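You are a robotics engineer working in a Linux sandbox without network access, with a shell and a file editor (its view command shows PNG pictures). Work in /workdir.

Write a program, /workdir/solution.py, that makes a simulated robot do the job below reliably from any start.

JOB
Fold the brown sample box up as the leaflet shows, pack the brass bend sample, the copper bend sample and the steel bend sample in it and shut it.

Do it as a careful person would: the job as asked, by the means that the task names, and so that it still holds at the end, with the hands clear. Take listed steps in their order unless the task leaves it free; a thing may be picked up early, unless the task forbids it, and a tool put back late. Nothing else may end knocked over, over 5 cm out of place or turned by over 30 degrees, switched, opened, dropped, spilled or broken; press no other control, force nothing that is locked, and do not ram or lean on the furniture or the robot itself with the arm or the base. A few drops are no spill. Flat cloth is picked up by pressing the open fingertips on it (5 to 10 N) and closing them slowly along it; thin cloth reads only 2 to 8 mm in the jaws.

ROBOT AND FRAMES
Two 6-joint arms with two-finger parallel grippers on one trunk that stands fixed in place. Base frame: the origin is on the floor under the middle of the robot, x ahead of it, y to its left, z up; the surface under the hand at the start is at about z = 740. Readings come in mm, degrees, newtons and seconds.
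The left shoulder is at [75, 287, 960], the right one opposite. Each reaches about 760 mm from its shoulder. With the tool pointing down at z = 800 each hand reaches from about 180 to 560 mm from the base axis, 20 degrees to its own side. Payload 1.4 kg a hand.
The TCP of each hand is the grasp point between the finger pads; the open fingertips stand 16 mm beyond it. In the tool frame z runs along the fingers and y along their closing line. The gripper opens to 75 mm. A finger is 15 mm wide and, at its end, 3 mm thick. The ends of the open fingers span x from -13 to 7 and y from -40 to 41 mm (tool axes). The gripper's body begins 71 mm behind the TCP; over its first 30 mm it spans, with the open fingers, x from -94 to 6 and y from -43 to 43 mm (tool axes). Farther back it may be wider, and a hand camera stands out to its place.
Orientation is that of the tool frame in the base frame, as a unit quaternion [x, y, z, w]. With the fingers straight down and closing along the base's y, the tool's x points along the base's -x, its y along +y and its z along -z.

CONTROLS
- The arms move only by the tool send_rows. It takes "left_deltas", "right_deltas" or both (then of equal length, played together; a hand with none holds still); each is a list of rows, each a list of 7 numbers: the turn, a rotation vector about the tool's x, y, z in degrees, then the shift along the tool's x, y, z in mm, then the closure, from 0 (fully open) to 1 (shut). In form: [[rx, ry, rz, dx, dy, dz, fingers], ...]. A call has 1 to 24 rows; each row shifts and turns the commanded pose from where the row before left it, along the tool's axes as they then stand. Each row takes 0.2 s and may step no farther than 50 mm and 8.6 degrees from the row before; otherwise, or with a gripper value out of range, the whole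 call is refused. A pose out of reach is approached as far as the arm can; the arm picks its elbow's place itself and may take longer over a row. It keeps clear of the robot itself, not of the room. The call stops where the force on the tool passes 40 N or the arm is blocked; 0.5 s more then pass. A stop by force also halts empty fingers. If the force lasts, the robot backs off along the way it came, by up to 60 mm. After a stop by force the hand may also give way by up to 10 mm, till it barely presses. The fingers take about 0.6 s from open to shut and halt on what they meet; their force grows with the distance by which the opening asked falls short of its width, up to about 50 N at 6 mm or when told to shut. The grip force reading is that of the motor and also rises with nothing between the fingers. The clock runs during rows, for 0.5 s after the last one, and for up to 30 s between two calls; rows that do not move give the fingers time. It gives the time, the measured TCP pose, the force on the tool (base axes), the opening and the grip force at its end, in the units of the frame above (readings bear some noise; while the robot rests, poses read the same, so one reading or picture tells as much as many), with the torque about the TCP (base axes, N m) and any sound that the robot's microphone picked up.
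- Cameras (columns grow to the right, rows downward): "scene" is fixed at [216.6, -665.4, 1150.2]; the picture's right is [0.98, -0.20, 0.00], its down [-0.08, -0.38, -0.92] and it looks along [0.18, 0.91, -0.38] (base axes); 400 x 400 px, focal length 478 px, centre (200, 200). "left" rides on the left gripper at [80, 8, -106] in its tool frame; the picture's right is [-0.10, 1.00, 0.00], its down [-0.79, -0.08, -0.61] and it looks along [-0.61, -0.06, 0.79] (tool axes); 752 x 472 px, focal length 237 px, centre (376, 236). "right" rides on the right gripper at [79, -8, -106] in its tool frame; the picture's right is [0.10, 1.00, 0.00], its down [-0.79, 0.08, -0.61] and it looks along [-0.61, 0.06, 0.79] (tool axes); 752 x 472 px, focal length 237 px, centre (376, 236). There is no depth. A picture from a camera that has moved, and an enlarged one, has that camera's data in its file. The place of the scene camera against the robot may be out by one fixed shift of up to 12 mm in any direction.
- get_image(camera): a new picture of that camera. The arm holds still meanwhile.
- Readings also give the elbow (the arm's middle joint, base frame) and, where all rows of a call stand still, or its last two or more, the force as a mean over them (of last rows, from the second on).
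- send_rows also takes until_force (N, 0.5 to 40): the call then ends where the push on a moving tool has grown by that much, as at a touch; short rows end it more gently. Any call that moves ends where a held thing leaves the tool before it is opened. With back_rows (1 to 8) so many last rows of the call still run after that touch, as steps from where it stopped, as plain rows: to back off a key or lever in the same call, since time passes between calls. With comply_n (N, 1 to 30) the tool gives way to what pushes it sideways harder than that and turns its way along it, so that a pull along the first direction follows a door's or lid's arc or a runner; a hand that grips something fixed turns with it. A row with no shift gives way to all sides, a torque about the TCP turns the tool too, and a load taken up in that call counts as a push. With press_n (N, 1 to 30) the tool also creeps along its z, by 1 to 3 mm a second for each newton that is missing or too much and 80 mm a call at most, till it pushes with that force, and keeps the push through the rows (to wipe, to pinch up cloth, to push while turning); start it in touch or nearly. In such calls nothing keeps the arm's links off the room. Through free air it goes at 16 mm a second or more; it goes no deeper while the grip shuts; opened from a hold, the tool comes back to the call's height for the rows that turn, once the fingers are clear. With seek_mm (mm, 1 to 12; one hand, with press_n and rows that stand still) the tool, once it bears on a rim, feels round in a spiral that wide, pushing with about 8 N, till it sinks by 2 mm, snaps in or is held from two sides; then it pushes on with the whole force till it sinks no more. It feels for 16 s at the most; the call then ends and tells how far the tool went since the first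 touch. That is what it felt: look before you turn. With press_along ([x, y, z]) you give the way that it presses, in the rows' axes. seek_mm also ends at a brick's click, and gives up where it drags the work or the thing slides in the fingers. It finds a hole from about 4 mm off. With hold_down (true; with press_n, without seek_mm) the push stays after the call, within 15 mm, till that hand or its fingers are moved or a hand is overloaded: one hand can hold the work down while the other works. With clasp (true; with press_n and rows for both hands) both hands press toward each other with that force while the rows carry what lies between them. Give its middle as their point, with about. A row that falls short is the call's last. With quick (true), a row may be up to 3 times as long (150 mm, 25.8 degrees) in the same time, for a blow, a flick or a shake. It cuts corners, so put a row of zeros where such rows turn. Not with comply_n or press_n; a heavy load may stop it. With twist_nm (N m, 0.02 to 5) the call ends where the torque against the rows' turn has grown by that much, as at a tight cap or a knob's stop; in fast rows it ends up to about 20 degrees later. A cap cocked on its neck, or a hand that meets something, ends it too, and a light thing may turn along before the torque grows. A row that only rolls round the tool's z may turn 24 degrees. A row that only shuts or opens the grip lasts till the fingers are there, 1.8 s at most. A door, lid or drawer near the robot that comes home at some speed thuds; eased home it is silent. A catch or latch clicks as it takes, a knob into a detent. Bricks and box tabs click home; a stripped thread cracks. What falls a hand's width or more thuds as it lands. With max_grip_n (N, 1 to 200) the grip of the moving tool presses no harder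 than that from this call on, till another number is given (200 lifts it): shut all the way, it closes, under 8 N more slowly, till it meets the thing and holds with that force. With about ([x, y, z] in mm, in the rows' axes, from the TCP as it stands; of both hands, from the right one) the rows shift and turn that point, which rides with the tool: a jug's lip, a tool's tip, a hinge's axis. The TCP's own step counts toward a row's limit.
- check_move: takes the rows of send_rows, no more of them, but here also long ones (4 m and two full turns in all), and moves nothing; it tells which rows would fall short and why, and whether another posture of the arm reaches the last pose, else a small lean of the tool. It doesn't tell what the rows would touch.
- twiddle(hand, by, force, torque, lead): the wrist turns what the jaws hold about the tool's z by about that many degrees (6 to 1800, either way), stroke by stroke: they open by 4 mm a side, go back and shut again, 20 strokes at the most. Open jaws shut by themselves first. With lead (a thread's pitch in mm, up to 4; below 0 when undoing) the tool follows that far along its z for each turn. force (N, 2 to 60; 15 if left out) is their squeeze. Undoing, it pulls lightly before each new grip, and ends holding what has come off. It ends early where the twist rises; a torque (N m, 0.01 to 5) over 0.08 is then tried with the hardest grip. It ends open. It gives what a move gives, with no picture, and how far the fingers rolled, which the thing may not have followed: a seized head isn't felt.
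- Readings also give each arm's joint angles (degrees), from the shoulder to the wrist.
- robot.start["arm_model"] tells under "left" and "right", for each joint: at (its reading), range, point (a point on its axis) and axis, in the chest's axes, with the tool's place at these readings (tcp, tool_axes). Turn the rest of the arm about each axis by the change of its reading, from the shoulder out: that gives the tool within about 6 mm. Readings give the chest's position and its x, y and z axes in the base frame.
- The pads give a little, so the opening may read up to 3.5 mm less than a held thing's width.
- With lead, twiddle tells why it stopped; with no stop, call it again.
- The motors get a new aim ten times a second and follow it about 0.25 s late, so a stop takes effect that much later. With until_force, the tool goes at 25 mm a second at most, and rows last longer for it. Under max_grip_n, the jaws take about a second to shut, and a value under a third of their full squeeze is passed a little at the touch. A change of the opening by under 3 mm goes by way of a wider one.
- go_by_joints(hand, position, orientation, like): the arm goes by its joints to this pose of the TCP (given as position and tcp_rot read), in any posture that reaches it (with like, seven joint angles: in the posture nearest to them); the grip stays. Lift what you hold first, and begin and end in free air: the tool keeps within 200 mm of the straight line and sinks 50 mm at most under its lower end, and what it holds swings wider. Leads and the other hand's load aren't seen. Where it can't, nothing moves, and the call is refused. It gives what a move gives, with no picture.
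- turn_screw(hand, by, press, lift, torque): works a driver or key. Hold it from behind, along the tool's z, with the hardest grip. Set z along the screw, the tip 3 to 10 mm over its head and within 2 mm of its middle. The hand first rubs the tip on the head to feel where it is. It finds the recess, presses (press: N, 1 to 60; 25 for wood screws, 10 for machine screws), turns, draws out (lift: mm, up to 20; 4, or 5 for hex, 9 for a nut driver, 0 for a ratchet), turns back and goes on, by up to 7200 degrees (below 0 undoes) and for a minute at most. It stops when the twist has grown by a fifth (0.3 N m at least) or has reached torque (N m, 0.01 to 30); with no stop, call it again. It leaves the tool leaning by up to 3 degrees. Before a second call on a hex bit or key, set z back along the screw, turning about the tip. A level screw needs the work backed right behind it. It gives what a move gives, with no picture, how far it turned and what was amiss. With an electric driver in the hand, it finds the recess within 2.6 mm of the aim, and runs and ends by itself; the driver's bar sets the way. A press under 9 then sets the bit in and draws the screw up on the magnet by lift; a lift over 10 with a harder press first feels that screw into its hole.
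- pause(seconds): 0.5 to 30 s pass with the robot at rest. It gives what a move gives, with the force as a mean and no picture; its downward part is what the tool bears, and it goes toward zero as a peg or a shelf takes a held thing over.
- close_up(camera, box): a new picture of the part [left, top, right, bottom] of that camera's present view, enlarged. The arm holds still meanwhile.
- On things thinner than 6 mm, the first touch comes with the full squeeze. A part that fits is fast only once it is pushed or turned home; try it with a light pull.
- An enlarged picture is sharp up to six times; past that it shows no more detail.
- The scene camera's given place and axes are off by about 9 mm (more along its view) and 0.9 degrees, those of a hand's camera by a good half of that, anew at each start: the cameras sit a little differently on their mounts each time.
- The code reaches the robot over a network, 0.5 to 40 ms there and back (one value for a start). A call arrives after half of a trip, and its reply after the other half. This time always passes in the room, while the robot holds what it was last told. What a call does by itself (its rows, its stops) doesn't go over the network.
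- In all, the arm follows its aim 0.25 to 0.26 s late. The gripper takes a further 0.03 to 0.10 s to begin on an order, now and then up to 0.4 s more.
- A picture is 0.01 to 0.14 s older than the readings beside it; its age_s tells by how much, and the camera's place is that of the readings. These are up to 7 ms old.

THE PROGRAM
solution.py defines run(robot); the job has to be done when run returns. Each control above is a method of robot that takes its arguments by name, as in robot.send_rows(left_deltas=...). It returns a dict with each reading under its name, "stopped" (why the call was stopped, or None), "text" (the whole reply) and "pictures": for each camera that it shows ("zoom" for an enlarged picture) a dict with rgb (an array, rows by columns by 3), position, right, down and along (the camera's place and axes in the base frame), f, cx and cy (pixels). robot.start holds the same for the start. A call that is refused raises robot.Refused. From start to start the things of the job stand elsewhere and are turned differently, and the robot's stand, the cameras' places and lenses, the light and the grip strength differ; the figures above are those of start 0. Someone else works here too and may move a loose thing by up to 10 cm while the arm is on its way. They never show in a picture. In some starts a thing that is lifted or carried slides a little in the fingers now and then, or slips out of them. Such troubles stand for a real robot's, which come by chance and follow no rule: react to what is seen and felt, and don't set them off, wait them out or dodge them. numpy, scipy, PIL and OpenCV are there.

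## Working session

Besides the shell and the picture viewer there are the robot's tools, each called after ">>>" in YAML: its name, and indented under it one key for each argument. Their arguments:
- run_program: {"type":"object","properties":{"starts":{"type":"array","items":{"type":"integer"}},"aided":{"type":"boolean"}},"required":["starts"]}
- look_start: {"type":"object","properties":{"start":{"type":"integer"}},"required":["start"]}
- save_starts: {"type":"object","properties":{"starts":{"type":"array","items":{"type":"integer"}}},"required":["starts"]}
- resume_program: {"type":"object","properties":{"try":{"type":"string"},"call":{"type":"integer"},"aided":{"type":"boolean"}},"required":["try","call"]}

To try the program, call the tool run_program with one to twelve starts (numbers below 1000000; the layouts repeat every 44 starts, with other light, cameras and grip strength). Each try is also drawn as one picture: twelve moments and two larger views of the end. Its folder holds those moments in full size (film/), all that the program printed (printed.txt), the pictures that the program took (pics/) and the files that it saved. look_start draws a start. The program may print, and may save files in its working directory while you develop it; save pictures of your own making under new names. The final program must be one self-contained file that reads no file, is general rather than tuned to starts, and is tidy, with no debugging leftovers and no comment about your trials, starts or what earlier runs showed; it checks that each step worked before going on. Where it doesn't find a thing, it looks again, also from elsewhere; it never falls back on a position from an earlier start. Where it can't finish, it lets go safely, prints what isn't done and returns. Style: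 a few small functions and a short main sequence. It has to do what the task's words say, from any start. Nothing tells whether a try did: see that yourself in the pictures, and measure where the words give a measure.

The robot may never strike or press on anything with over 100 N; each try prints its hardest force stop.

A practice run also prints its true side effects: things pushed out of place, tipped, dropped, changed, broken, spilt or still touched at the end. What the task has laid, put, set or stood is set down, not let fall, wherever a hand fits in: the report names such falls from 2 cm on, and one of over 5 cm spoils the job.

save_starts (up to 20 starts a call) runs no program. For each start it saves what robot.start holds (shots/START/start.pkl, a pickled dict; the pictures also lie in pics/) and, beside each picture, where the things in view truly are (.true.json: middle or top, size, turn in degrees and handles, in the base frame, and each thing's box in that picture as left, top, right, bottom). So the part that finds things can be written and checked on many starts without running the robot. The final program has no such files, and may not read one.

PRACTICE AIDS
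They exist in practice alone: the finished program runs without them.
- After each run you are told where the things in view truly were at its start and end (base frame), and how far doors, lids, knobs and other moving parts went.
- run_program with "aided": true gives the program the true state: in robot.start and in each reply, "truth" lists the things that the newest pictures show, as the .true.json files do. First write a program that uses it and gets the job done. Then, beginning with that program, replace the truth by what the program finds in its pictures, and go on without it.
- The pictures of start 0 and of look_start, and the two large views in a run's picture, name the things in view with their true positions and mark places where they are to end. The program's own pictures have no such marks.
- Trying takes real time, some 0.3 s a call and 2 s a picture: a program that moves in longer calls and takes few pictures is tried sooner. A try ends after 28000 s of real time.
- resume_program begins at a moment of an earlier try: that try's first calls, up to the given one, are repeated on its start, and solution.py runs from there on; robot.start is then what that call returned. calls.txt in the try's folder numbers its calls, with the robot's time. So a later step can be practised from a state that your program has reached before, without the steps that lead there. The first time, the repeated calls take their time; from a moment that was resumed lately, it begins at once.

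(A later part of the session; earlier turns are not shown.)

>>> run_program:
  starts: [83,150,79,81,44,45,48,49,50,51,52,54]

```text
start 83: the program ran to its end; ended at 1215 s after 1441 calls; force stops 0; side effects: none; picture: runs/086_start83/film.png
truly, at the start (base frame, mm): brown sample box middle [340.0, 137.0, 742.0], turned 14.0 degrees; brass bend sample middle [355.0, -164.0, 749.0], turned 127.0 degrees; brown sample box inside top [340.0, 139.0, 743.0], turned 14.0 degrees; copper bend sample middle [557.0, -212.0, 749.0], turned 95.0 degrees; steel bend sample middle [370.0, -249.0, 749.0], turned -52.0 degrees; brown sample box left front ear middle [266.0, 5.0, 742.0], turned to 0.0 degrees (shut 90.0, open 0.0); brown sample box left side middle [239.0, 112.0, 742.0], turned to -0.0 degrees (shut 90.0, open 0.0); brown sample box inner wall middle [381.0, -25.0, 742.0], turned to 0.0 degrees (shut 90.0, open 0.0); brown sample box front wall middle [367.0, 31.0, 742.0], turned to 0.0 degrees (shut 90.0, open 0.0); brown sample box wall top middle [374.0, 3.0, 742.0], turned to 0.0 degrees (shut 90.0, open 0.0); brown sample box left back ear middle [212.0, 218.0, 742.0], turned to -0.0 degrees (shut 90.0, open 0.0); brown sample box back wall middle [314.0, 244.0, 742.0], turned to -0.1 degrees (shut 90.0, open 0.0); brown sample box right front ear middle [468.0, 56.0, 742.0], turned to 0.0 degrees (shut 90.0, open 0.0); brown sample box right side middle [442.0, 162.0, 742.0], turned to -0.0 degrees (shut 90.0, open 0.0); brown sample box right back ear middle [415.0, 268.0, 742.0], turned to -0.0 degrees (shut 90.0, open 0.0); brown sample box left lid wing middle [196.0, 325.0, 741.0], turned to 0.0 degrees (shut 90.0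, open 0.0)
truly, at the end (base frame, mm): brown sample box middle [393.0, 33.0, 741.0], turned -1.0 degrees; brown sample box inside top [393.0, 34.0, 743.0], turned -1.0 degrees; brown sample box left back ear middle [343.0, 114.0, 767.0], turned to 89.6 degrees (shut 90.0, open 0.0); brown sample box back wall middle [394.0, 117.0, 767.0], turned to 89.6 degrees (shut 90.0, open 0.0); brown sample box wall top middle [391.0, -48.0, 793.0], turned to 81.5 degrees (shut 90.0, open 0.0); brown sample box left front ear middle [342.0, -48.0, 767.0], turned to 89.6 degrees (shut 90.0, open 0.0); brown sample box front wall middle [391.0, -52.0, 767.0], turned to 89.5 degrees (shut 90.0, open 0.0); brown sample box inner wall middle [392.0, -45.0, 768.0], turned to 97.6 degrees (shut 90.0, open 0.0); blue model gripper middle [290.0, 670.0, 753.0], turned 90.0 degrees; brown sample box left lid wing middle [320.0, 36.0, 770.0], turned to 94.7 degrees (shut 90.0, open 0.0); brown sample box lid middle [393.0, 38.0, 790.0], turned to 92.2 degrees (shut 90.0, open 0.0); blue model gripper middle [460.0, 670.0, 753.0], turned 90.0 degrees; brown sample box left side middle [314.0, 34.0, 767.0], turned to 89.4 degrees (shut 90.0, open 0.0); brown sample box right side middle [472.0, 31.0, 767.0], turned to 89.4 degrees (shut 90.0, open 0.0)
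truly, parts that move: brown sample box left front ear turns from 90 (shut) to 0 (open) degrees: 0 at the start, -7.9 to 160.1 on the way, 89.6 at the end; brown sample box left side turns from 90 (shut) to 0 (open) degrees: -0 at the start, -0 to 139 on the way, 89.4 at the end; brown sample box inner wall turns from 90 (shut) to 0 (open) degrees: 0 at the start, 0 to 109.5 on the way, 97.6 at the end; brown sample box front wall turns from 90 (shut) to 0 (open) degrees: 0 at the start, -0.1 to 91.4 on the way, 89.5 at the end; brown sample box wall top turns from 90 (shut) to 0 (open) degrees: 0 at the start, 0 to 97.4 on the way, 81.5 at the end; brown sample box left back ear turns from 90 (shut) to 0 (open) degrees: -0 at the start, -7.9 to 172 on the way, 89.6 at the end; brown sample box back wall turns from 90 (shut) to 0 (open) degrees: -0.1 at the start, -0.1 to 90.5 on the way, 89.6 at the end; brown sample box right front ear turns from 90 (shut) to 0 (open) degrees: 0 at the start, -5.5 to 160.6 on the way, 89.6 at the end

start 150: the program ran to its end; ended at 1304 s after 1539 calls; force stops 0; side effects: none; picture: runs/086_start150/film.png
truly, at the start (base frame, mm): brown sample box middle [521.0, 148.0, 741.0], turned 11.0 degrees; brass bend sample middle [419.0, -74.0, 749.0], turned 178.0 degrees; brown sample box inside top [521.0, 150.0, 743.0], turned 11.0 degrees; copper bend sample middle [507.0, -75.0, 751.0], turned 147.0 degrees; steel bend sample middle [727.0, -99.0, 749.0], turned 60.0 degrees; brown sample box left back ear middle [398.0, 235.0, 741.0], turned to 0.0 degrees (shut 90.0, open 0.0); brown sample box left side middle [419.0, 128.0, 741.0], turned to 0.0 degrees (shut 90.0, open 0.0); brown sample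 box left lid wing middle [387.0, 344.0, 741.0], turned to 0.0 degrees (shut 90.0, open 0.0); brown sample box back wall middle [500.0, 256.0, 741.0], turned to 0.0 degrees (shut 90.0, open 0.0); brown sample box lid middle [480.0, 359.0, 741.0], turned to 0.0 degrees (shut 90.0, open 0.0); brown sample box left front ear middle [440.0, 20.0, 741.0], turned to -0.0 degrees (shut 90.0, open 0.0); brown sample box right back ear middle [603.0, 276.0, 741.0], turned to 0.0 degrees (shut 90.0, open 0.0); brown sample box front wall middle [543.0, 41.0, 742.0], turned to 0.0 degrees (shut 90.0, open 0.0); brown sample box right side middle [624.0, 169.0, 742.0], turned to -0.0 degrees (shut 90.0, open 0.0); brown sample box lid flap middle [460.0, 457.0, 741.0], turned to 0.0 degrees (shut 90.0, open 0.0); brown sample box right lid wing middle [571.0, 380.0, 741.0], turned to 0.0 degrees (shut 90.0, open 0.0)
truly, at the end (base frame, mm): brown sample box inside top [412.0, 42.0, 743.0], turned 0.0 degrees; brown sample box left back ear middle [361.0, 121.0, 767.0], turned to 89.6 degrees (shut 90.0, open 0.0); brown sample box back wall middle [411.0, 125.0, 767.0], turned to 89.6 degrees (shut 90.0, open 0.0); brown sample box wall top middle [412.0, -41.0, 793.0], turned to 79.8 degrees (shut 90.0, open 0.0); brown sample box left front ear middle [362.0, -41.0, 767.0], turned to 89.6 degrees (shut 90.0, open 0.0); brown sample box front wall middle [412.0, -44.0, 767.0], turned to 89.5 degrees (shut 90.0, open 0.0); brown sample box inner wall middle [412.0, -37.0, 769.0], turned to 99.3 degrees (shut 90.0, open 0.0); brown sample box left lid wing middle [338.0, 43.0, 770.0], turned to 91.5 degrees (shut 90.0, open 0.0); brown sample box lid middle [412.0, 46.0,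 790.0], turned to 92.1 degrees (shut 90.0, open 0.0); brown sample box left side middle [333.0, 40.0, 767.0], turned to 89.4 degrees (shut 90.0, open 0.0); brown sample box right side middle [491.0, 41.0, 767.0], turned to 89.4 degrees (shut 90.0, open 0.0)
truly, parts that move: brown sample box left back ear turns from 90 (shut) to 0 (open) degrees: 0 at the start, -5.7 to 172 on the way, 89.6 at the end; brown sample box left side turns from 90 (shut) to 0 (open) degrees: 0 at the start, 0 to 137.8 on the way, 89.4 at the end; brown sample box left lid wing turns from 90 (shut) to 0 (open) degrees: 0 at the start, 0 to 172 on the way, 91.5 at the end; brown sample box back wall turns from 90 (shut) to 0 (open) degrees: 0 at the start, -0.3 to 90.5 on the way, 89.6 at the end; brown sample box lid turns from 90 (shut) to 0 (open) degrees: 0 at the start, -0.4 to 92.1 on the way, 92.1 at the end; brown sample box left front ear turns from 90 (shut) to 0 (open) degrees: -0 at the start, -5.7 to 157.8 on the way, 89.6 at the end; brown sample box right back ear turns from 90 (shut) to 0 (open) degrees: 0 at the start, -5.4 to 172 on the way, 89.6 at the end; brown sample box front wall turns from 90 (shut) to 0 (open) degrees: 0 at the start, -0.1 to 91.4 on the way, 89.5 at the end

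start 79: the program ran to its end; ended at 1365 s after 1701 calls; force stops 0; side effects: none; picture: runs/086_start79/film.png
truly, at the start (base frame, mm): brown sample box middle [297.0, 189.0, 742.0], turned -1.0 degrees; brass bend sample middle [239.0, -93.0, 749.0], turned -160.0 degrees; brown sample box inside top [297.0, 191.0, 743.0], turned -1.0 degrees; copper bend sample middle [404.0, -135.0, 749.0], turned -108.0 degrees; steel bend sample middle [414.0, -45.0, 749.0], turned 55.0 degrees; brown sample box right side middle [402.0, 187.0, 742.0], turned to -0.0 degrees (shut 90.0, open 0.0); brown sample box right front ear middle [400.0, 77.0, 742.0], turned to 0.0 degrees (shut 90.0, open 0.0); brown sample box front wall middle [295.0, 79.0, 742.0], turned to 0.0 degrees (shut 90.0, open 0.0); brown sample box right back ear middle [404.0, 296.0, 742.0], turned to -0.0 degrees (shut 90.0, open 0.0); brown sample box back wall middle [300.0, 299.0, 742.0], turned to -0.1 degrees (shut 90.0, open 0.0); brown sample box wall top middle [294.0, 51.0, 742.0], turned to 0.0 degrees (shut 90.0, open 0.0); brown sample box left side middle [193.0, 191.0, 742.0], turned to -0.0 degrees (shut 90.0, open 0.0); brown sample box inner wall middle [294.0, 22.0, 742.0], turned to 0.0 degrees (shut 90.0, open 0.0); brown sample box left front ear middle [191.0, 81.0, 742.0], turned to 0.0 degrees (shut 90.0, open 0.0); brown sample box left back ear middle [195.0, 301.0, 742.0], turned to -0.0 degrees (shut 90.0, open 0.0); brown sample box right lid wing middle [396.0, 405.0, 741.0], turned to 0.0 degrees (shut 90.0, open 0.0)
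truly, at the end (base frame, mm): brown sample box inside top [402.0, 46.0, 743.0], turned 0.0 degrees; brown sample box left back ear middle [351.0, 124.0, 767.0], turned to 89.7 degrees (shut 90.0, open 0.0); brown sample box back wall middle [402.0, 129.0, 767.0], turned to 87.7 degrees (shut 90.0, open 0.0); blue model gripper middle [325.0, 658.0, 753.0], turned 90.0 degrees; brown sample box wall top middle [403.0, -37.0, 793.0], turned to 82.1 degrees (shut 90.0, open 0.0); brown sample box front wall middle [403.0, -40.0, 767.0], turned to 89.5 degrees (shut 90.0, open 0.0); brown sample box inner wall middle [403.0, -33.0, 768.0], turned to 97.0 degrees (shut 90.0, open 0.0); blue model gripper middle [410.0, 670.0, 753.0], turned 90.0 degrees; brown sample box left lid wing middle [329.0, 48.0, 769.0], turned to 93.2 degrees (shut 90.0, open 0.0); brown sample box lid middle [402.0, 51.0, 789.0], turned to 94.7 degrees (shut 90.0, open 0.0); brown sample box left side middle [323.0, 43.0, 767.0], turned to 89.7 degrees (shut 90.0, open 0.0); brown sample box right side middle [482.0, 45.0, 767.0], turned to 89.7 degrees (shut 90.0, open 0.0)
truly, parts that move: brown sample box right side turns from 90 (shut) to 0 (open) degrees: -0 at the start, -0 to 137.5 on the way, 89.7 at the end; brown sample box right front ear turns from 90 (shut) to 0 (open) degrees: 0 at the start, -5.2 to 170.4 on the way, 89.6 at the end; brown sample box front wall turns from 90 (shut) to 0 (open) degrees: 0 at the start, -0.1 to 91.3 on the way, 89.5 at the end; brown sample box right back ear turns from 90 (shut) to 0 (open) degrees: -0 at the start, -5.1 to 172 on the way, 89.7 at the end; brown sample box back wall turns from 90 (shut) to 0 (open) degrees: -0.1 at the start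, -1.1 to 90.5 on the way, 87.7 at the end; brown sample box wall top turns from 90 (shut) to 0 (open) degrees: 0 at the start, 0 to 98.4 on the way, 82.1 at the end; brown sample box left side turns from 90 (shut) to 0 (open) degrees: -0 at the start, -0 to 137.4 on the way, 89.7 at the end; brown sample box inner wall turns from 90 (shut) to 0 (open) degrees: 0 at the start, 0 to 110.1 on the way, 97 at the end

start 81: the program ran to its end; ended at 1262 s after 1498 calls; force stops 0; side effects: none; picture: runs/086_start81/film.png
truly, at the start (base frame, mm): brown sample box middle [359.0, 121.0, 741.0], turned -29.0 degrees; brass bend sample middle [572.0, -42.0, 749.0], turned -43.0 degrees; brown sample box inside top [360.0, 122.0, 743.0], turned -29.0 degrees; copper bend sample middle [407.0, -268.0, 749.0], turned -131.0 degrees; steel bend sample middle [529.0, -235.0, 749.0], turned 144.0 degrees; brown sample box left side middle [267.0, 171.0, 741.0], turned to -0.0 degrees (shut 90.0, open 0.0); brown sample box left front ear middle [215.0, 74.0, 741.0], turned to -0.0 degrees (shut 90.0, open 0.0); brown sample box front wall middle [307.0, 24.0, 741.0], turned to -0.0 degrees (shut 90.0, open 0.0); brown sample box left back ear middle [319.0, 267.0, 741.0], turned to 0.0 degrees (shut 90.0, open 0.0); brown sample box back wall middle [411.0, 217.0, 741.0], turned to -0.0 degrees (shut 90.0, open 0.0); brown sample box inner wall middle [279.0, -26.0, 741.0], turned to -0.0 degrees (shut 90.0, open 0.0); brown sample box right front ear middle [398.0, -26.0, 741.0], turned to -0.0 degrees (shut 90.0, open 0.0); brown sample box wall top middle [293.0, -1.0, 741.0], turned to -0.0 degrees (shut 90.0, open 0.0); brown sample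 box right side middle [451.0, 71.0, 741.0], turned to -0.0 degrees (shut 90.0, open 0.0); brown sample box right back ear middle [503.0, 167.0, 741.0], turned to 0.0 degrees (shut 90.0, open 0.0); brown sample box left lid wing middle [380.0, 357.0, 741.0], turned to 0.0 degrees (shut 90.0, open 0.0)
truly, at the end (base frame, mm): brown sample box inside top [401.0, 43.0, 743.0], turned 0.0 degrees; brown sample box back wall middle [401.0, 125.0, 767.0], turned to 89.7 degrees (shut 90.0, open 0.0); brown sample box wall top middle [400.0, -40.0, 794.0], turned to 73.8 degrees (shut 90.0, open 0.0); brown sample box left front ear middle [350.0, -39.0, 767.0], turned to 89.6 degrees (shut 90.0, open 0.0); blue model gripper middle [375.0, 658.0, 753.0], turned 90.0 degrees; brown sample box front wall middle [400.0, -43.0, 767.0], turned to 89.7 degrees (shut 90.0, open 0.0); blue model gripper middle [290.0, 670.0, 753.0], turned 90.0 degrees; brown sample box inner wall middle [400.0, -36.0, 769.0], turned to 105.1 degrees (shut 90.0, open 0.0); blue model gripper middle [460.0, 670.0, 753.0], turned 90.0 degrees; brown sample box lid middle [401.0, 46.0, 789.0], turned to 92.7 degrees (shut 90.0, open 0.0); brown sample box left lid wing middle [327.0, 45.0, 769.0], turned to 93.3 degrees (shut 90.0, open 0.0); brown sample box left side middle [321.0, 42.0, 767.0], turned to 89.5 degrees (shut 90.0, open 0.0); brown sample box right side middle [480.0, 41.0, 767.0], turned to 89.5 degrees (shut 90.0, open 0.0)
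truly, parts that move: brown sample box left side turns from 90 (shut) to 0 (open) degrees: -0 at the start, -0 to 139.2 on the way, 89.5 at the end; brown sample box left front ear turns from 90 (shut) to 0 (open) degrees: -0 at the start, -8.4 to 161.3 on the way, 89.6 at the end; brown sample box front wall turns from 90 (shut) to 0 (open) degrees: -0 at the start, -0.1 to 91.3 on the way, 89.7 at the end; brown sample box left back ear turns from 90 (shut) to 0 (open) degrees: 0 at the start, -8.4 to 172 on the way, 89.6 at the end; brown sample box back wall turns from 90 (shut) to 0 (open) degrees: -0 at the start, -0.4 to 90.5 on the way, 89.7 at the end; brown sample box inner wall turns from 90 (shut) to 0 (open) degrees: -0 at the start, -0 to 113.6 on the way, 105.1 at the end; brown sample box right front ear turns from 90 (shut) to 0 (open) degrees: -0 at the start, -3.3 to 162 on the way, 89.6 at the end; brown sample box wall top turns from 90 (shut) to 0 (open) degrees: -0 at the start, -0 to 79.3 on the way, 73.8 at the end

start 44: the program ran to its end; ended at 1504 s after 1910 calls; force stops 0; side effects: none; picture: runs/086_start44/film.png
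truly, at the start (base frame, mm): brown sample box middle [385.0, 96.0, 742.0], turned 28.0 degrees; brass bend sample middle [384.0, -112.0, 751.0], turned -7.0 degrees; brown sample box inside top [384.0, 97.0, 743.0], turned 28.0 degrees; copper bend sample middle [543.0, -40.0, 752.0], turned -115.0 degrees; steel bend sample middle [458.0, -156.0, 749.0], turned 141.0 degrees; brown sample box left front ear middle [343.0, -50.0, 742.0], turned to -0.0 degrees (shut 90.0, open 0.0); brown sample box left back ear middle [242.0, 144.0, 741.0], turned to 0.0 degrees (shut 90.0, open 0.0); brown sample box left side middle [292.0, 47.0, 742.0], turned to -0.0 degrees (shut 90.0, open 0.0); brown sample box back wall middle [334.0, 193.0, 741.0], turned to -0.0 degrees (shut 90.0, open 0.0); brown sample box inner wall middle [462.0, -53.0, 741.0], turned to 0.0 degrees (shut 90.0, open 0.0); brown sample box left lid wing middle [200.0, 245.0, 741.0], turned to 0.0 degrees (shut 90.0, open 0.0); brown sample box wall top middle [449.0, -27.0, 741.0], turned to -0.0 degrees (shut 90.0, open 0.0); brown sample box front wall middle [436.0, -2.0, 742.0], turned to -0.0 degrees (shut 90.0, open 0.0); brown sample box lid middle [286.0, 285.0, 741.0], turned to 0.0 degrees (shut 90.0, open 0.0); brown sample box right back ear middle [427.0, 241.0, 741.0], turned to 0.0 degrees (shut 90.0, open 0.0); brown sample box right side middle [478.0, 144.0, 742.0], turned to 0.0 degrees (shut 90.0, open 0.0)
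truly, at the end (base frame, mm): brown sample box inside top [387.0, 38.0, 743.0], turned 1.0 degrees; brown sample box left back ear middle [335.0, 116.0, 767.0], turned to 89.6 degrees (shut 90.0, open 0.0); brown sample box back wall middle [386.0, 120.0, 767.0], turned to 89.6 degrees (shut 90.0, open 0.0); brown sample box wall top middle [389.0, -45.0, 793.0], turned to 80.6 degrees (shut 90.0, open 0.0); brown sample box front wall middle [389.0, -48.0, 767.0], turned to 89.5 degrees (shut 90.0, open 0.0); brown sample box inner wall middle [389.0, -41.0, 768.0], turned to 98.5 degrees (shut 90.0, open 0.0); brown sample box lid middle [387.0, 41.0, 791.0], turned to 91.8 degrees (shut 90.0, open 0.0); brown sample box left lid wing middle [314.0, 37.0, 771.0], turned to 92.6 degrees (shut 90.0, open 0.0); brown sample box left side middle [308.0, 34.0, 767.0], turned to 89.4 degrees (shut 90.0, open 0.0); blue model gripper middle [375.0, 708.0, 753.0], turned 90.0 degrees; blue model gripper middle [290.0, 720.0, 753.0], turned 90.0 degrees; brown sample box right side middle [467.0, 37.0, 767.0], turned to 89.4 degrees (shut 90.0, open 0.0); blue model gripper middle [460.0, 720.0, 753.0], turned 90.0 degrees
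truly, parts that move: brown sample box left front ear turns from 90 (shut) to 0 (open) degrees: -0 at the start, -7.5 to 158.1 on the way, 89.6 at the end; brown sample box left back ear turns from 90 (shut) to 0 (open) degrees: 0 at the start, -7.5 to 172 on the way, 89.6 at the end; brown sample box left side turns from 90 (shut) to 0 (open) degrees: -0 at the start, -0 to 138.8 on the way, 89.4 at the end; brown sample box back wall turns from 90 (shut) to 0 (open) degrees: -0 at the start, -1.3 to 90.5 on the way, 89.6 at the end; brown sample box inner wall turns from 90 (shut) to 0 (open) degrees: 0 at the start, 0 to 109.6 on the way, 98.5 at the end; brown sample box left lid wing turns from 90 (shut) to 0 (open) degrees: 0 at the start, 0 to 172 on the way, 92.6 at the end; brown sample box wall top turns from 90 (shut) to 0 (open) degrees: -0 at the start, -0 to 98.2 on the way, 80.6 at the end; brown sample box front wall turns from 90 (shut) to 0 (open) degrees: -0 at the start, -0.1 to 91.3 on the way, 89.5 at the end
crease_lid: stopped in row 4 (left hand): the arm was blocked (hand on something outside); the commanded pose is now the measured one
crease_lid: stopped in row 4 (left hand): the arm was blocked (hand on something outside); the commanded pose is now the measured one
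crease_lid: stopped in row 4 (left hand): the arm was blocked (hand on something outside); the commanded pose is now the measured one
crease_lid: stopped in row 4 (left hand): the arm was blocked (hand on something outside); the commanded pose is now the measured one
crease_lid: stopped in row 9 (left hand): the arm was blocked (hand on something outside); the commanded pose is now the measured one

start 45: the program ran to its end; ended at 1220 s after 1435 calls; force stops 1, the hardest at 40 N; side effects: none; picture: runs/086_start45/film.png
truly, at the start (base frame, mm): brown sample box middle [368.0, 141.0, 742.0], turned -18.0 degrees; brass bend sample middle [394.0, -108.0, 749.0], turned 69.0 degrees; brown sample box inside top [368.0, 142.0, 743.0], turned -18.0 degrees; copper bend sample middle [444.0, -214.0, 749.0], turned 174.0 degrees; steel bend sample middle [549.0, -111.0, 749.0], turned 128.0 degrees; brown sample box left front ear middle [234.0, 68.0, 742.0], turned to 0.0 degrees (shut 90.0, open 0.0); brown sample box front wall middle [334.0, 36.0, 742.0], turned to 0.0 degrees (shut 90.0, open 0.0); brown sample box wall top middle [325.0, 9.0, 742.0], turned to 0.0 degrees (shut 90.0, open 0.0); brown sample box inner wall middle [316.0, -18.0, 742.0], turned to 0.0 degrees (shut 90.0, open 0.0); brown sample box left side middle [268.0, 173.0, 742.0], turned to -0.0 degrees (shut 90.0, open 0.0); brown sample box right front ear middle [433.0, 4.0, 742.0], turned to 0.0 degrees (shut 90.0, open 0.0); brown sample box right side middle [467.0, 109.0, 742.0], turned to -0.0 degrees (shut 90.0, open 0.0); brown sample box left back ear middle [302.0, 277.0, 742.0], turned to -0.0 degrees (shut 90.0, open 0.0); brown sample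 box back wall middle [401.0, 245.0, 742.0], turned to -0.1 degrees (shut 90.0, open 0.0); brown sample box right back ear middle [500.0, 213.0, 742.0], turned to -0.0 degrees (shut 90.0, open 0.0); brown sample box left lid wing middle [345.0, 377.0, 741.0], turned to 0.0 degrees (shut 90.0, open 0.0)
truly, at the end (base frame, mm): brown sample box inside top [390.0, 37.0, 743.0], turned 2.0 degrees; brown sample box left back ear middle [337.0, 115.0, 767.0], turned to 89.6 degrees (shut 90.0, open 0.0); brown sample box back wall middle [388.0, 120.0, 767.0], turned to 89.4 degrees (shut 90.0, open 0.0); brown sample box wall top middle [392.0, -46.0, 793.0], turned to 76.8 degrees (shut 90.0, open 0.0); brown sample box left front ear middle [342.0, -47.0, 767.0], turned to 89.6 degrees (shut 90.0, open 0.0); brown sample box front wall middle [392.0, -49.0, 767.0], turned to 89.6 degrees (shut 90.0, open 0.0); brown sample box inner wall middle [392.0, -42.0, 769.0], turned to 102.1 degrees (shut 90.0, open 0.0); brown sample box lid middle [390.0, 41.0, 790.0], turned to 92.2 degrees (shut 90.0, open 0.0); brown sample box left lid wing middle [315.0, 36.0, 770.0], turned to 88.9 degrees (shut 90.0, open 0.0); brown sample box left side middle [311.0, 33.0, 767.0], turned to 89.4 degrees (shut 90.0, open 0.0); blue model gripper middle [375.0, 708.0, 753.0], turned 90.0 degrees; blue model gripper middle [290.0, 720.0, 753.0], turned 90.0 degrees; brown sample box right side middle [469.0, 37.0, 767.0], turned to 89.4 degrees (shut 90.0, open 0.0); blue model gripper middle [460.0, 720.0, 753.0], turned 90.0 degrees
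truly, parts that move: brown sample box left front ear turns from 90 (shut) to 0 (open) degrees: 0 at the start, -9.2 to 163.7 on the way, 89.6 at the end; brown sample box front wall turns from 90 (shut) to 0 (open) degrees: 0 at the start, -0.2 to 91.3 on the way, 89.6 at the end; brown sample box wall top turns from 90 (shut) to 0 (open) degrees: 0 at the start, 0 to 80 on the way, 76.8 at the end; brown sample box inner wall turns from 90 (shut) to 0 (open) degrees: 0 at the start, 0 to 111.7 on the way, 102.1 at the end; brown sample box left side turns from 90 (shut) to 0 (open) degrees: -0 at the start, -0 to 139.6 on the way, 89.4 at the end; brown sample box right front ear turns from 90 (shut) to 0 (open) degrees: 0 at the start, -2.6 to 161.4 on the way, 89.6 at the end; brown sample box right side turns from 90 (shut) to 0 (open) degrees: -0 at the start, -0 to 135.9 on the way, 89.4 at the end; brown sample box left back ear turns from 90 (shut) to 0 (open) degrees: -0 at the start, -9.2 to 172 on the way, 89.6 at the end
raise_sides: stopped in row 3 (left hand): the force on the tool passed its limit at 40 N (the readings are from after the stop); the commanded pose is now the measured one

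start 48: the program ran to its end; ended at 1141 s after 1377 calls; force stops 0; side effects: none; picture: runs/086_start48/film.png
truly, at the start (base frame, mm): brown sample box middle [285.0, 48.0, 742.0], turned -21.0 degrees; brass bend sample middle [369.0, -170.0, 749.0], turned 164.0 degrees; brown sample box inside top [285.0, 49.0, 743.0], turned -21.0 degrees; copper bend sample middle [345.0, -264.0, 749.0], turned 140.0 degrees; steel bend sample middle [470.0, -199.0, 749.0], turned -103.0 degrees; brown sample box front wall middle [246.0, -55.0, 742.0], turned to 0.0 degrees (shut 90.0, open 0.0); brown sample box left side middle [187.0, 85.0, 742.0], turned to -0.0 degrees (shut 90.0, open 0.0); brown sample box right side middle [383.0, 10.0, 742.0], turned to -0.0 degrees (shut 90.0, open 0.0); brown sample box wall top middle [235.0, -82.0, 742.0], turned to 0.0 degrees (shut 90.0, open 0.0); brown sample box back wall middle [324.0, 150.0, 742.0], turned to -0.1 degrees (shut 90.0, open 0.0); brown sample box left front ear middle [148.0, -18.0, 742.0], turned to 0.0 degrees (shut 90.0, open 0.0); brown sample box right front ear middle [343.0, -92.0, 742.0], turned to 0.0 degrees (shut 90.0, open 0.0); brown sample box inner wall middle [225.0, -108.0, 742.0], turned to 0.0 degrees (shut 90.0, open 0.0); brown sample box left back ear middle [226.0, 187.0, 742.0], turned to -0.0 degrees (shut 90.0, open 0.0); brown sample box right back ear middle [422.0, 112.0, 742.0], turned to -0.0 degrees (shut 90.0, open 0.0); brown sample box lid middle [362.0, 248.0, 741.0], turned to 0.1 degrees (shut 90.0, open 0.0)
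truly, at the end (base frame, mm): brown sample box inside top [397.0, 37.0, 743.0], turned 0.0 degrees; brown sample box left back ear middle [346.0, 116.0, 767.0], turned to 89.6 degrees (shut 90.0, open 0.0); brown sample box back wall middle [397.0, 119.0, 767.0], turned to 89.6 degrees (shut 90.0, open 0.0); brown sample box wall top middle [397.0, -46.0, 793.0], turned to 80.1 degrees (shut 90.0, open 0.0); blue model gripper middle [325.0, 658.0, 753.0], turned 90.0 degrees; brown sample box front wall middle [397.0, -49.0, 767.0], turned to 89.5 degrees (shut 90.0, open 0.0); brown sample box inner wall middle [397.0, -42.0, 768.0], turned to 99.0 degrees (shut 90.0, open 0.0); blue model gripper middle [240.0, 670.0, 753.0], turned 90.0 degrees; blue model gripper middle [410.0, 670.0, 753.0], turned 90.0 degrees; brown sample box lid middle [397.0, 40.0, 790.0], turned to 92.1 degrees (shut 90.0, open 0.0); brown sample box left lid wing middle [323.0, 37.0, 770.0], turned to 91.6 degrees (shut 90.0, open 0.0); brown sample box left side middle [318.0, 35.0, 767.0], turned to 89.4 degrees (shut 90.0, open 0.0); brown sample box right side middle [476.0, 35.0, 767.0], turned to 89.4 degrees (shut 90.0, open 0.0)
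truly, parts that move: brown sample box front wall turns from 90 (shut) to 0 (open) degrees: 0 at the start, -0.1 to 91.4 on the way, 89.5 at the end; brown sample box left side turns from 90 (shut) to 0 (open) degrees: -0 at the start, -0 to 137.8 on the way, 89.4 at the end; brown sample box right side turns from 90 (shut) to 0 (open) degrees: -0 at the start, -0 to 137 on the way, 89.4 at the end; brown sample box wall top turns from 90 (shut) to 0 (open) degrees: 0 at the start, 0 to 98.1 on the way, 80.1 at the end; brown sample box back wall turns from 90 (shut) to 0 (open) degrees: -0.1 at the start, -0.8 to 90.5 on the way, 89.6 at the end; brown sample box left front ear turns from 90 (shut) to 0 (open) degrees: 0 at the start, -5.8 to 162.1 on the way, 89.6 at the end; brown sample box right front ear turns from 90 (shut) to 0 (open) degrees: 0 at the start, -4.4 to 160.1 on the way, 89.6 at the end; brown sample box inner wall turns from 90 (shut) to 0 (open) degrees: 0 at the start, 0 to 110.3 on the way, 99 at the end

start 49: the program ran to its end; ended at 1241 s after 1526 calls; force stops 0; side effects: none; picture: runs/086_start49/film.png
truly, at the start (base frame, mm): brown sample box middle [444.0, 33.0, 742.0], turned 13.0 degrees; brass bend sample middle [360.0, -202.0, 749.0], turned 135.0 degrees; brown sample box inside top [443.0, 34.0, 743.0], turned 13.0 degrees; copper bend sample middle [257.0, -78.0, 749.0], turned 151.0 degrees; steel bend sample middle [597.0, -170.0, 749.0], turned -6.0 degrees; brown sample box left side middle [342.0, 10.0, 742.0], turned to -0.0 degrees (shut 90.0, open 0.0); brown sample box left back ear middle [318.0, 116.0, 742.0], turned to -0.0 degrees (shut 90.0, open 0.0); brown sample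 box left front ear middle [366.0, -98.0, 742.0], turned to 0.0 degrees (shut 90.0, open 0.0); brown sample box inner wall middle [481.0, -130.0, 742.0], turned to 0.0 degrees (shut 90.0, open 0.0); brown sample box back wall middle [420.0, 140.0, 742.0], turned to -0.1 degrees (shut 90.0, open 0.0); brown sample box wall top middle [474.0, -103.0, 742.0], turned to 0.0 degrees (shut 90.0, open 0.0); brown sample box left lid wing middle [304.0, 224.0, 741.0], turned to 0.0 degrees (shut 90.0, open 0.0); brown sample box front wall middle [468.0, -74.0, 742.0], turned to 0.0 degrees (shut 90.0, open 0.0); brown sample box lid middle [396.0, 242.0, 741.0], turned to 0.1 degrees (shut 90.0, open 0.0); brown sample box right side middle [546.0, 56.0, 742.0], turned to -0.0 degrees (shut 90.0, open 0.0); brown sample box right back ear middle [522.0, 162.0, 742.0], turned to -0.0 degrees (shut 90.0, open 0.0)
truly, at the end (base frame, mm): brown sample box inside top [397.0, 34.0, 743.0], turned 1.0 degrees; brown sample box left back ear middle [346.0, 113.0, 767.0], turned to 89.6 degrees (shut 90.0, open 0.0); brown sample box back wall middle [397.0, 117.0, 767.0], turned to 89.8 degrees (shut 90.0, open 0.0); brown sample box wall top middle [398.0, -48.0, 793.0], turned to 80.6 degrees (shut 90.0, open 0.0); brown sample box left front ear middle [348.0, -49.0, 767.0], turned to 89.6 degrees (shut 90.0, open 0.0); brown sample box front wall middle [398.0, -52.0, 767.0], turned to 89.5 degrees (shut 90.0, open 0.0); blue model gripper middle [375.0, 658.0, 753.0], turned 90.0 degrees; brown sample box inner wall middle [398.0, -45.0, 768.0], turned to 98.5 degrees (shut 90.0, open 0.0); blue model gripper middle [290.0, 670.0, 753.0], turned 90.0 degrees; blue model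 gripper middle [460.0, 670.0, 753.0], turned 90.0 degrees; brown sample box lid middle [397.0, 38.0, 790.0], turned to 92.0 degrees (shut 90.0, open 0.0); brown sample box left lid wing middle [322.0, 34.0, 770.0], turned to 87.9 degrees (shut 90.0, open 0.0); brown sample box left side middle [318.0, 32.0, 767.0], turned to 89.4 degrees (shut 90.0, open 0.0); brown sample box right side middle [477.0, 33.0, 767.0], turned to 89.4 degrees (shut 90.0, open 0.0)
truly, parts that move: brown sample box left side turns from 90 (shut) to 0 (open) degrees: -0 at the start, -0 to 139.9 on the way, 89.4 at the end; brown sample box left back ear turns from 90 (shut) to 0 (open) degrees: -0 at the start, -9.7 to 172 on the way, 89.6 at the end; brown sample box left front ear turns from 90 (shut) to 0 (open) degrees: 0 at the start, -9.7 to 157.5 on the way, 89.6 at the end; brown sample box inner wall turns from 90 (shut) to 0 (open) degrees: 0 at the start, 0 to 105.2 on the way, 98.5 at the end; brown sample box back wall turns from 90 (shut) to 0 (open) degrees: -0.1 at the start, -0.4 to 90.5 on the way, 89.8 at the end; brown sample box wall top turns from 90 (shut) to 0 (open) degrees: 0 at the start, 0 to 98.5 on the way, 80.6 at the end; brown sample box left lid wing turns from 90 (shut) to 0 (open) degrees: 0 at the start, 0 to 152.6 on the way, 87.9 at the end; brown sample box front wall turns from 90 (shut) to 0 (open) degrees: 0 at the start, -0.1 to 91.3 on the way, 89.5 at the end
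crease_lid: stopped in row 9 (left hand): the arm was blocked (hand on something outside); the commanded pose is now the measured one

start 50: the program ran to its end; ended at 1166 s after 1452 calls; force stops 0; side effects: none; picture: runs/086_start50/film.png
truly, at the start (base frame, mm): brown sample box middle [404.0, 216.0, 742.0], turned -6.0 degrees; brass bend sample middle [473.0, -89.0, 749.0], turned 19.0 degrees; brown sample box inside top [404.0, 217.0, 743.0], turned -6.0 degrees; copper bend sample middle [298.0, -146.0, 749.0], turned 78.0 degrees; steel bend sample middle [482.0, -206.0, 749.0], turned -179.0 degrees; brown sample box left front ear middle [288.0, 118.0, 742.0], turned to 0.0 degrees (shut 90.0, open 0.0); brown sample box front wall middle [392.0, 107.0, 742.0], turned to 0.0 degrees (shut 90.0, open 0.0); brown sample box left side middle [300.0, 227.0, 742.0], turned to -0.0 degrees (shut 90.0, open 0.0); brown sample box wall top middle [388.0, 78.0, 742.0], turned to 0.0 degrees (shut 90.0, open 0.0); brown sample box inner wall middle [385.0, 50.0, 742.0], turned to 0.0 degrees (shut 90.0, open 0.0); brown sample box right front ear middle [495.0, 95.0, 742.0], turned to 0.0 degrees (shut 90.0, open 0.0); brown sample box left back ear middle [312.0, 336.0, 742.0], turned to -0.0 degrees (shut 90.0, open 0.0); brown sample box right side middle [508.0, 204.0, 742.0], turned to -0.0 degrees (shut 90.0, open 0.0); brown sample box back wall middle [416.0, 325.0, 742.0], turned to -0.1 degrees (shut 90.0, open 0.0); brown sample box right back ear middle [520.0, 313.0, 742.0], turned to -0.0 degrees (shut 90.0, open 0.0); brown sample box left lid wing middle [334.0, 442.0, 741.0], turned to 0.0 degrees (shut 90.0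, open 0.0)
truly, at the end (base frame, mm): brown sample box inside top [402.0, 42.0, 743.0], turned 2.0 degrees; brown sample box left back ear middle [349.0, 120.0, 767.0], turned to 89.6 degrees (shut 90.0, open 0.0); brown sample box back wall middle [399.0, 125.0, 767.0], turned to 89.6 degrees (shut 90.0, open 0.0); brown sample box wall top middle [404.0, -40.0, 793.0], turned to 80.8 degrees (shut 90.0, open 0.0); brown sample box left front ear middle [354.0, -42.0, 767.0], turned to 89.6 degrees (shut 90.0, open 0.0); brown sample box front wall middle [404.0, -44.0, 767.0], turned to 89.5 degrees (shut 90.0, open 0.0); blue model gripper middle [340.0, 670.0, 753.0], turned 90.0 degrees; brown sample box inner wall middle [404.0, -37.0, 768.0], turned to 98.3 degrees (shut 90.0, open 0.0); blue model gripper middle [425.0, 658.0, 753.0], turned 90.0 degrees; brown sample box lid middle [401.0, 46.0, 790.0], turned to 92.1 degrees (shut 90.0, open 0.0); brown sample box left lid wing middle [328.0, 41.0, 770.0], turned to 93.3 degrees (shut 90.0, open 0.0); brown sample box left side middle [322.0, 38.0, 767.0], turned to 89.4 degrees (shut 90.0, open 0.0); blue model gripper middle [510.0, 670.0, 753.0], turned 90.0 degrees; brown sample box right side middle [481.0, 43.0, 767.0], turned to 89.4 degrees (shut 90.0, open 0.0)
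truly, parts that move: brown sample box left front ear turns from 90 (shut) to 0 (open) degrees: 0 at the start, -5.5 to 159.3 on the way, 89.6 at the end; brown sample box front wall turns from 90 (shut) to 0 (open) degrees: 0 at the start, -0.1 to 91.2 on the way, 89.5 at the end; brown sample box left side turns from 90 (shut) to 0 (open) degrees: -0 at the start, -0 to 137.7 on the way, 89.4 at the end; brown sample box wall top turns from 90 (shut) to 0 (open) degrees: 0 at the start, 0 to 98.5 on the way, 80.8 at the end; brown sample box inner wall turns from 90 (shut) to 0 (open) degrees: 0 at the start, 0 to 110.9 on the way, 98.3 at the end; brown sample box right front ear turns from 90 (shut) to 0 (open) degrees: 0 at the start, -5.3 to 164.8 on the way, 89.6 at the end; brown sample box left back ear turns from 90 (shut) to 0 (open) degrees: -0 at the start, -5.5 to 172 on the way, 89.6 at the end; brown sample box right side turns from 90 (shut) to 0 (open) degrees: -0 at the start, -0 to 137.4 on the way, 89.4 at the end

start 51: the program ran to its end; ended at 1196 s after 1455 calls; force stops 1, the hardest at 40 N; side effects: none; picture: runs/086_start51/film.png
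truly, at the start (base frame, mm): brown sample box middle [449.0, 138.0, 742.0], turned 22.0 degrees; brass bend sample middle [455.0, -259.0, 749.0], turned 77.0 degrees; brown sample box inside top [449.0, 139.0, 743.0], turned 22.0 degrees; copper bend sample middle [550.0, -139.0, 749.0], turned -167.0 degrees; steel bend sample middle [442.0, -149.0, 749.0], turned -131.0 degrees; brown sample box left side middle [352.0, 99.0, 742.0], turned to -0.0 degrees (shut 90.0, open 0.0); brown sample box left back ear middle [312.0, 200.0, 742.0], turned to -0.0 degrees (shut 90.0, open 0.0); brown sample box left front ear middle [394.0, -3.0, 742.0], turned to -0.0 degrees (shut 90.0, open 0.0); brown sample box back wall middle [408.0, 240.0, 742.0], turned to -0.1 degrees (shut 90.0, open 0.0); brown sample box front wall middle [490.0, 36.0, 742.0], turned to -0.0 degrees (shut 90.0, open 0.0); brown sample box wall top middle [501.0, 9.0, 742.0], turned to -0.0 degrees (shut 90.0, open 0.0); brown sample box left lid wing middle [281.0, 304.0, 741.0], turned to 0.0 degrees (shut 90.0, open 0.0); brown sample box inner wall middle [512.0, -17.0, 742.0], turned to 0.0 degrees (shut 90.0, open 0.0); brown sample box right side middle [546.0, 177.0, 742.0], turned to -0.0 degrees (shut 90.0, open 0.0); brown sample box lid middle [369.0, 337.0, 741.0], turned to 0.1 degrees (shut 90.0, open 0.0); brown sample box right back ear middle [505.0, 278.0, 742.0], turned to -0.0 degrees (shut 90.0, open 0.0)
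truly, at the end (base frame, mm): brown sample box middle [396.0, 41.0, 741.0], turned 1.0 degrees; brown sample box inside top [396.0, 43.0, 743.0], turned 1.0 degrees; brown sample box left back ear middle [345.0, 122.0, 767.0], turned to 89.6 degrees (shut 90.0, open 0.0); brown sample box back wall middle [395.0, 126.0, 767.0], turned to 89.4 degrees (shut 90.0, open 0.0); brown sample box wall top middle [398.0, -40.0, 793.0], turned to 83.1 degrees (shut 90.0, open 0.0); brown sample box left front ear middle [348.0, -40.0, 767.0], turned to 89.6 degrees (shut 90.0, open 0.0); brown sample box front wall middle [398.0, -43.0, 767.0], turned to 89.5 degrees (shut 90.0, open 0.0); brown sample box inner wall middle [397.0, -36.0, 768.0], turned to 96.1 degrees (shut 90.0, open 0.0); blue model gripper middle [390.0, 670.0, 753.0], turned 90.0 degrees; brown sample box lid middle [396.0, 47.0, 790.0], turned to 92.5 degrees (shut 90.0, open 0.0); brown sample box left lid wing middle [325.0, 43.0, 770.0], turned to 99.0 degrees (shut 90.0, open 0.0); blue model gripper middle [475.0, 658.0, 753.0], turned 90.0 degrees; brown sample box left side middle [317.0, 40.0, 767.0], turned to 89.4 degrees (shut 90.0, open 0.0); brown sample box right side middle [476.0, 43.0, 767.0], turned to 89.4 degrees (shut 90.0, open 0.0); blue model gripper middle [560.0, 670.0, 753.0], turned 90.0 degrees
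truly, parts that move: brown sample box left side turns from 90 (shut) to 0 (open) degrees: -0 at the start, -0 to 139.1 on the way, 89.4 at the end; brown sample box left back ear turns from 90 (shut) to 0 (open) degrees: -0 at the start, -8.2 to 172 on the way, 89.6 at the end; brown sample box left front ear turns from 90 (shut) to 0 (open) degrees: -0 at the start, -8.2 to 159.9 on the way, 89.6 at the end; brown sample box back wall turns from 90 (shut) to 0 (open) degrees: -0.1 at the start, -0.1 to 90.5 on the way, 89.4 at the end; brown sample box front wall turns from 90 (shut) to 0 (open) degrees: -0 at the start, -0.1 to 91.3 on the way, 89.5 at the end; brown sample box wall top turns from 90 (shut) to 0 (open) degrees: -0 at the start, -0 to 98.4 on the way, 83.1 at the end; brown sample box left lid wing turns from 90 (shut) to 0 (open) degrees: 0 at the start, 0 to 172 on the way, 99 at the end; brown sample box inner wall turns from 90 (shut) to 0 (open) degrees: 0 at the start, 0 to 109.2 on the way, 96.1 at the end
crease_lid: stopped in row 1 (left hand): the force on the tool passed its limit at 40 N (the readings are from after the stop); the commanded pose is now the measured one
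crease_lid: a pose is out of reach

start 52: the program ran to its end; ended at 1170 s after 1438 calls; force stops 0; side effects: none; picture: runs/086_start52/film.png
truly, at the start (base frame, mm): brown sample box middle [378.0, 143.0, 742.0], turned -9.0 degrees; brass bend sample middle [462.0, -121.0, 749.0], turned -149.0 degrees; brown sample box inside top [379.0, 145.0, 743.0], turned -9.0 degrees; copper bend sample middle [438.0, -255.0, 749.0], turned -148.0 degrees; steel bend sample middle [293.0, -233.0, 749.0], turned 76.0 degrees; brown sample box left side middle [275.0, 159.0, 742.0], turned to -0.0 degrees (shut 90.0, open 0.0); brown sample box left front ear middle [258.0, 51.0, 742.0], turned to 0.0 degrees (shut 90.0, open 0.0); brown sample box front wall middle [362.0, 35.0, 742.0], turned to 0.0 degrees (shut 90.0, open 0.0); brown sample box wall top middle [357.0, 6.0, 742.0], turned to 0.0 degrees (shut 90.0, open 0.0); brown sample box inner wall middle [353.0, -22.0, 742.0], turned to 0.0 degrees (shut 90.0, open 0.0); brown sample box left back ear middle [292.0, 267.0, 742.0], turned to -0.0 degrees (shut 90.0, open 0.0); brown sample box right side middle [482.0, 128.0, 742.0], turned to -0.0 degrees (shut 90.0, open 0.0); brown sample box back wall middle [395.0, 252.0, 742.0], turned to -0.1 degrees (shut 90.0, open 0.0); brown sample box right front ear middle [465.0, 19.0, 742.0], turned to 0.0 degrees (shut 90.0, open 0.0); brown sample box right back ear middle [498.0, 236.0, 742.0], turned to -0.0 degrees (shut 90.0, open 0.0); brown sample box left lid wing middle [318.0, 373.0, 741.0], turned to 0.0 degrees (shut 90.0, open 0.0)
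truly, at the end (base frame, mm): brown sample box inside top [404.0, 41.0, 743.0], turned 0.0 degrees; brown sample box left back ear middle [353.0, 120.0, 767.0], turned to 89.6 degrees (shut 90.0, open 0.0); brown sample box back wall middle [404.0, 123.0, 767.0], turned to 89.5 degrees (shut 90.0, open 0.0); brown sample box wall top middle [404.0, -42.0, 793.0], turned to 82.0 degrees (shut 90.0, open 0.0); brown sample box left front ear middle [354.0, -42.0, 767.0], turned to 89.6 degrees (shut 90.0, open 0.0); brown sample box front wall middle [404.0, -45.0, 767.0], turned to 89.5 degrees (shut 90.0, open 0.0); brown sample box inner wall middle [404.0, -38.0, 768.0], turned to 97.1 degrees (shut 90.0, open 0.0); blue model gripper middle [425.0, 658.0, 753.0], turned 90.0 degrees; brown sample box left lid wing middle [331.0, 42.0, 770.0], turned to 93.3 degrees (shut 90.0, open 0.0); brown sample box lid middle [404.0, 45.0, 790.0], turned to 92.3 degrees (shut 90.0, open 0.0); brown sample box left side middle [325.0, 39.0, 767.0], turned to 89.4 degrees (shut 90.0, open 0.0); blue model gripper middle [510.0, 670.0, 753.0], turned 90.0 degrees; brown sample box right side middle [483.0, 39.0, 767.0], turned to 89.4 degrees (shut 90.0, open 0.0)
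truly, parts that move: brown sample box left side turns from 90 (shut) to 0 (open) degrees: -0 at the start, -0 to 139.3 on the way, 89.4 at the end; brown sample box left front ear turns from 90 (shut) to 0 (open) degrees: 0 at the start, -8.6 to 159.9 on the way, 89.6 at the end; brown sample box front wall turns from 90 (shut) to 0 (open) degrees: 0 at the start, -0.2 to 91.4 on the way, 89.5 at the end; brown sample box wall top turns from 90 (shut) to 0 (open) degrees: 0 at the start, 0 to 98.4 on the way, 82 at the end; brown sample box inner wall turns from 90 (shut) to 0 (open) degrees: 0 at the start, 0 to 110.2 on the way, 97.1 at the end; brown sample box left back ear turns from 90 (shut) to 0 (open) degrees: -0 at the start, -8.5 to 172 on the way, 89.6 at the end; brown sample box right side turns from 90 (shut) to 0 (open) degrees: -0 at the start, -0 to 137 on the way, 89.4 at the end; brown sample box back wall turns from 90 (shut) to 0 (open) degrees: -0.1 at the start, -0.1 to 90.5 on the way, 89.5 at the end

start 54: the program ran to its end; ended at 411 s after 462 calls; force stops 1, the hardest at 40 N; side effects: none; picture: runs/086_start54/film.png
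truly, at the start (base frame, mm): brown sample box middle [415.0, 276.0, 742.0], turned -7.0 degrees; brass bend sample middle [592.0, 27.0, 749.0], turned -100.0 degrees; brown sample box inside top [415.0, 278.0, 743.0], turned -7.0 degrees; copper bend sample middle [459.0, -42.0, 749.0], turned -160.0 degrees; steel bend sample middle [627.0, -51.0, 749.0], turned -106.0 degrees; brown sample box left front ear middle [297.0, 181.0, 742.0], turned to 0.0 degrees (shut 90.0, open 0.0); brown sample box left side middle [311.0, 290.0, 742.0], turned to -0.0 degrees (shut 90.0, open 0.0); brown sample box front wall middle [400.0, 167.0, 742.0], turned to 0.0 degrees (shut 90.0, open 0.0); brown sample box wall top middle [397.0, 139.0, 742.0], turned to 0.0 degrees (shut 90.0, open 0.0); brown sample box inner wall middle [393.0, 110.0, 742.0], turned to 0.0 degrees (shut 90.0, open 0.0); brown sample box left back ear middle [325.0, 398.0, 742.0], turned to -0.0 degrees (shut 90.0, open 0.0); brown sample box back wall middle [429.0, 385.0, 742.0], turned to -0.1 degrees (shut 90.0, open 0.0); brown sample box right front ear middle [504.0, 153.0, 742.0], turned to 0.0 degrees (shut 90.0, open 0.0); brown sample box right side middle [518.0, 263.0, 742.0], turned to -0.0 degrees (shut 90.0, open 0.0); brown sample box right back ear middle [532.0, 371.0, 742.0], turned to -0.0 degrees (shut 90.0, open 0.0); brown sample box left lid wing middle [349.0, 504.0, 741.0], turned to 0.0 degrees (shut 90.0, open 0.0)
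truly, at the end (base frame, mm): brown sample box middle [399.0, 142.0, 742.0], turned -2.0 degrees; brass bend sample middle [592.0, 27.0, 749.0], turned -100.0 degrees; brown sample box inside top [399.0, 143.0, 743.0], turned -2.0 degrees; copper bend sample middle [519.0, -96.0, 749.0], turned -156.0 degrees; steel bend sample middle [627.0, -51.0, 749.0], turned -106.0 degrees; brown sample box left lid wing middle [311.0, 362.0, 742.0], turned to 0.3 degrees (shut 90.0, open 0.0); brown sample box lid middle [405.0, 356.0, 742.0], turned to 0.0 degrees (shut 90.0, open 0.0); brown sample box left back ear middle [298.0, 254.0, 742.0], turned to 0.0 degrees (shut 90.0, open 0.0); brown sample box lid flap middle [408.0, 456.0, 742.0], turned to 0.3 degrees (shut 90.0, open 0.0); brown sample box back wall middle [402.0, 251.0, 742.0], turned to -0.0 degrees (shut 90.0, open 0.0); brown sample box right lid wing middle [500.0, 356.0, 742.0], turned to 0.4 degrees (shut 90.0, open 0.0); brown sample box left side middle [294.0, 145.0, 742.0], turned to 0.2 degrees (shut 90.0, open 0.0); brown sample box right back ear middle [506.0, 248.0, 742.0], turned to 0.2 degrees (shut 90.0, open 0.0); brown sample box right side middle [503.0, 138.0, 742.0], turned to -0.1 degrees (shut 90.0, open 0.0); brown sample box inner wall middle [393.0, -25.0, 748.0], turned to 2.4 degrees (shut 90.0, open 0.0); brown sample box left front ear middle [291.0, 35.0, 742.0], turned to 0.2 degrees (shut 90.0, open 0.0)
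truly, parts that move: brown sample box left front ear turns from 90 (shut) to 0 (open) degrees: 0 at the start, 0 to 0.2 on the way, 0.2 at the end; brown sample box left side turns from 90 (shut) to 0 (open) degrees: -0 at the start, -0 to 0.2 on the way, 0.2 at the end; brown sample box front wall turns from 90 (shut) to 0 (open) degrees: 0 at the start, -0.2 to 0 on the way, 0 at the end; brown sample box wall top turns from 90 (shut) to 0 (open) degrees: 0 at the start, 0 to 32.7 on the way, 10.5 at the end; brown sample box inner wall turns from 90 (shut) to 0 (open) degrees: 0 at the start, 0 to 17.5 on the way, 2.4 at the end; brown sample box left back ear turns from 90 (shut) to 0 (open) degrees: -0 at the start, -0 to 0.1 on the way, 0 at the end; brown sample box back wall turns from 90 (shut) to 0 (open) degrees: -0.1 at the start, -0.1 to 0.1 on the way, -0 at the end; brown sample box right front ear turns from 90 (shut) to 0 (open) degrees: 0 at the start, 0 to 0.2 on the way, 0.2 at the end
raise_sides: the left hand cannot reach
raise_sides: the left hand cannot reach
raise_sides: the left hand cannot reach
raise_sides: the left hand cannot reach
raise_sides: stopped in row 6 (left hand): the force on the tool passed its limit at 40 N (the readings are from after the stop); the commanded pose is now the measured one
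raise_sides: the left hand cannot reach
raise_sides: the left hand cannot reach
Not done: raise sides, fold front ears, roll front, fold back ears, pack samples, crease lid, shut box
```

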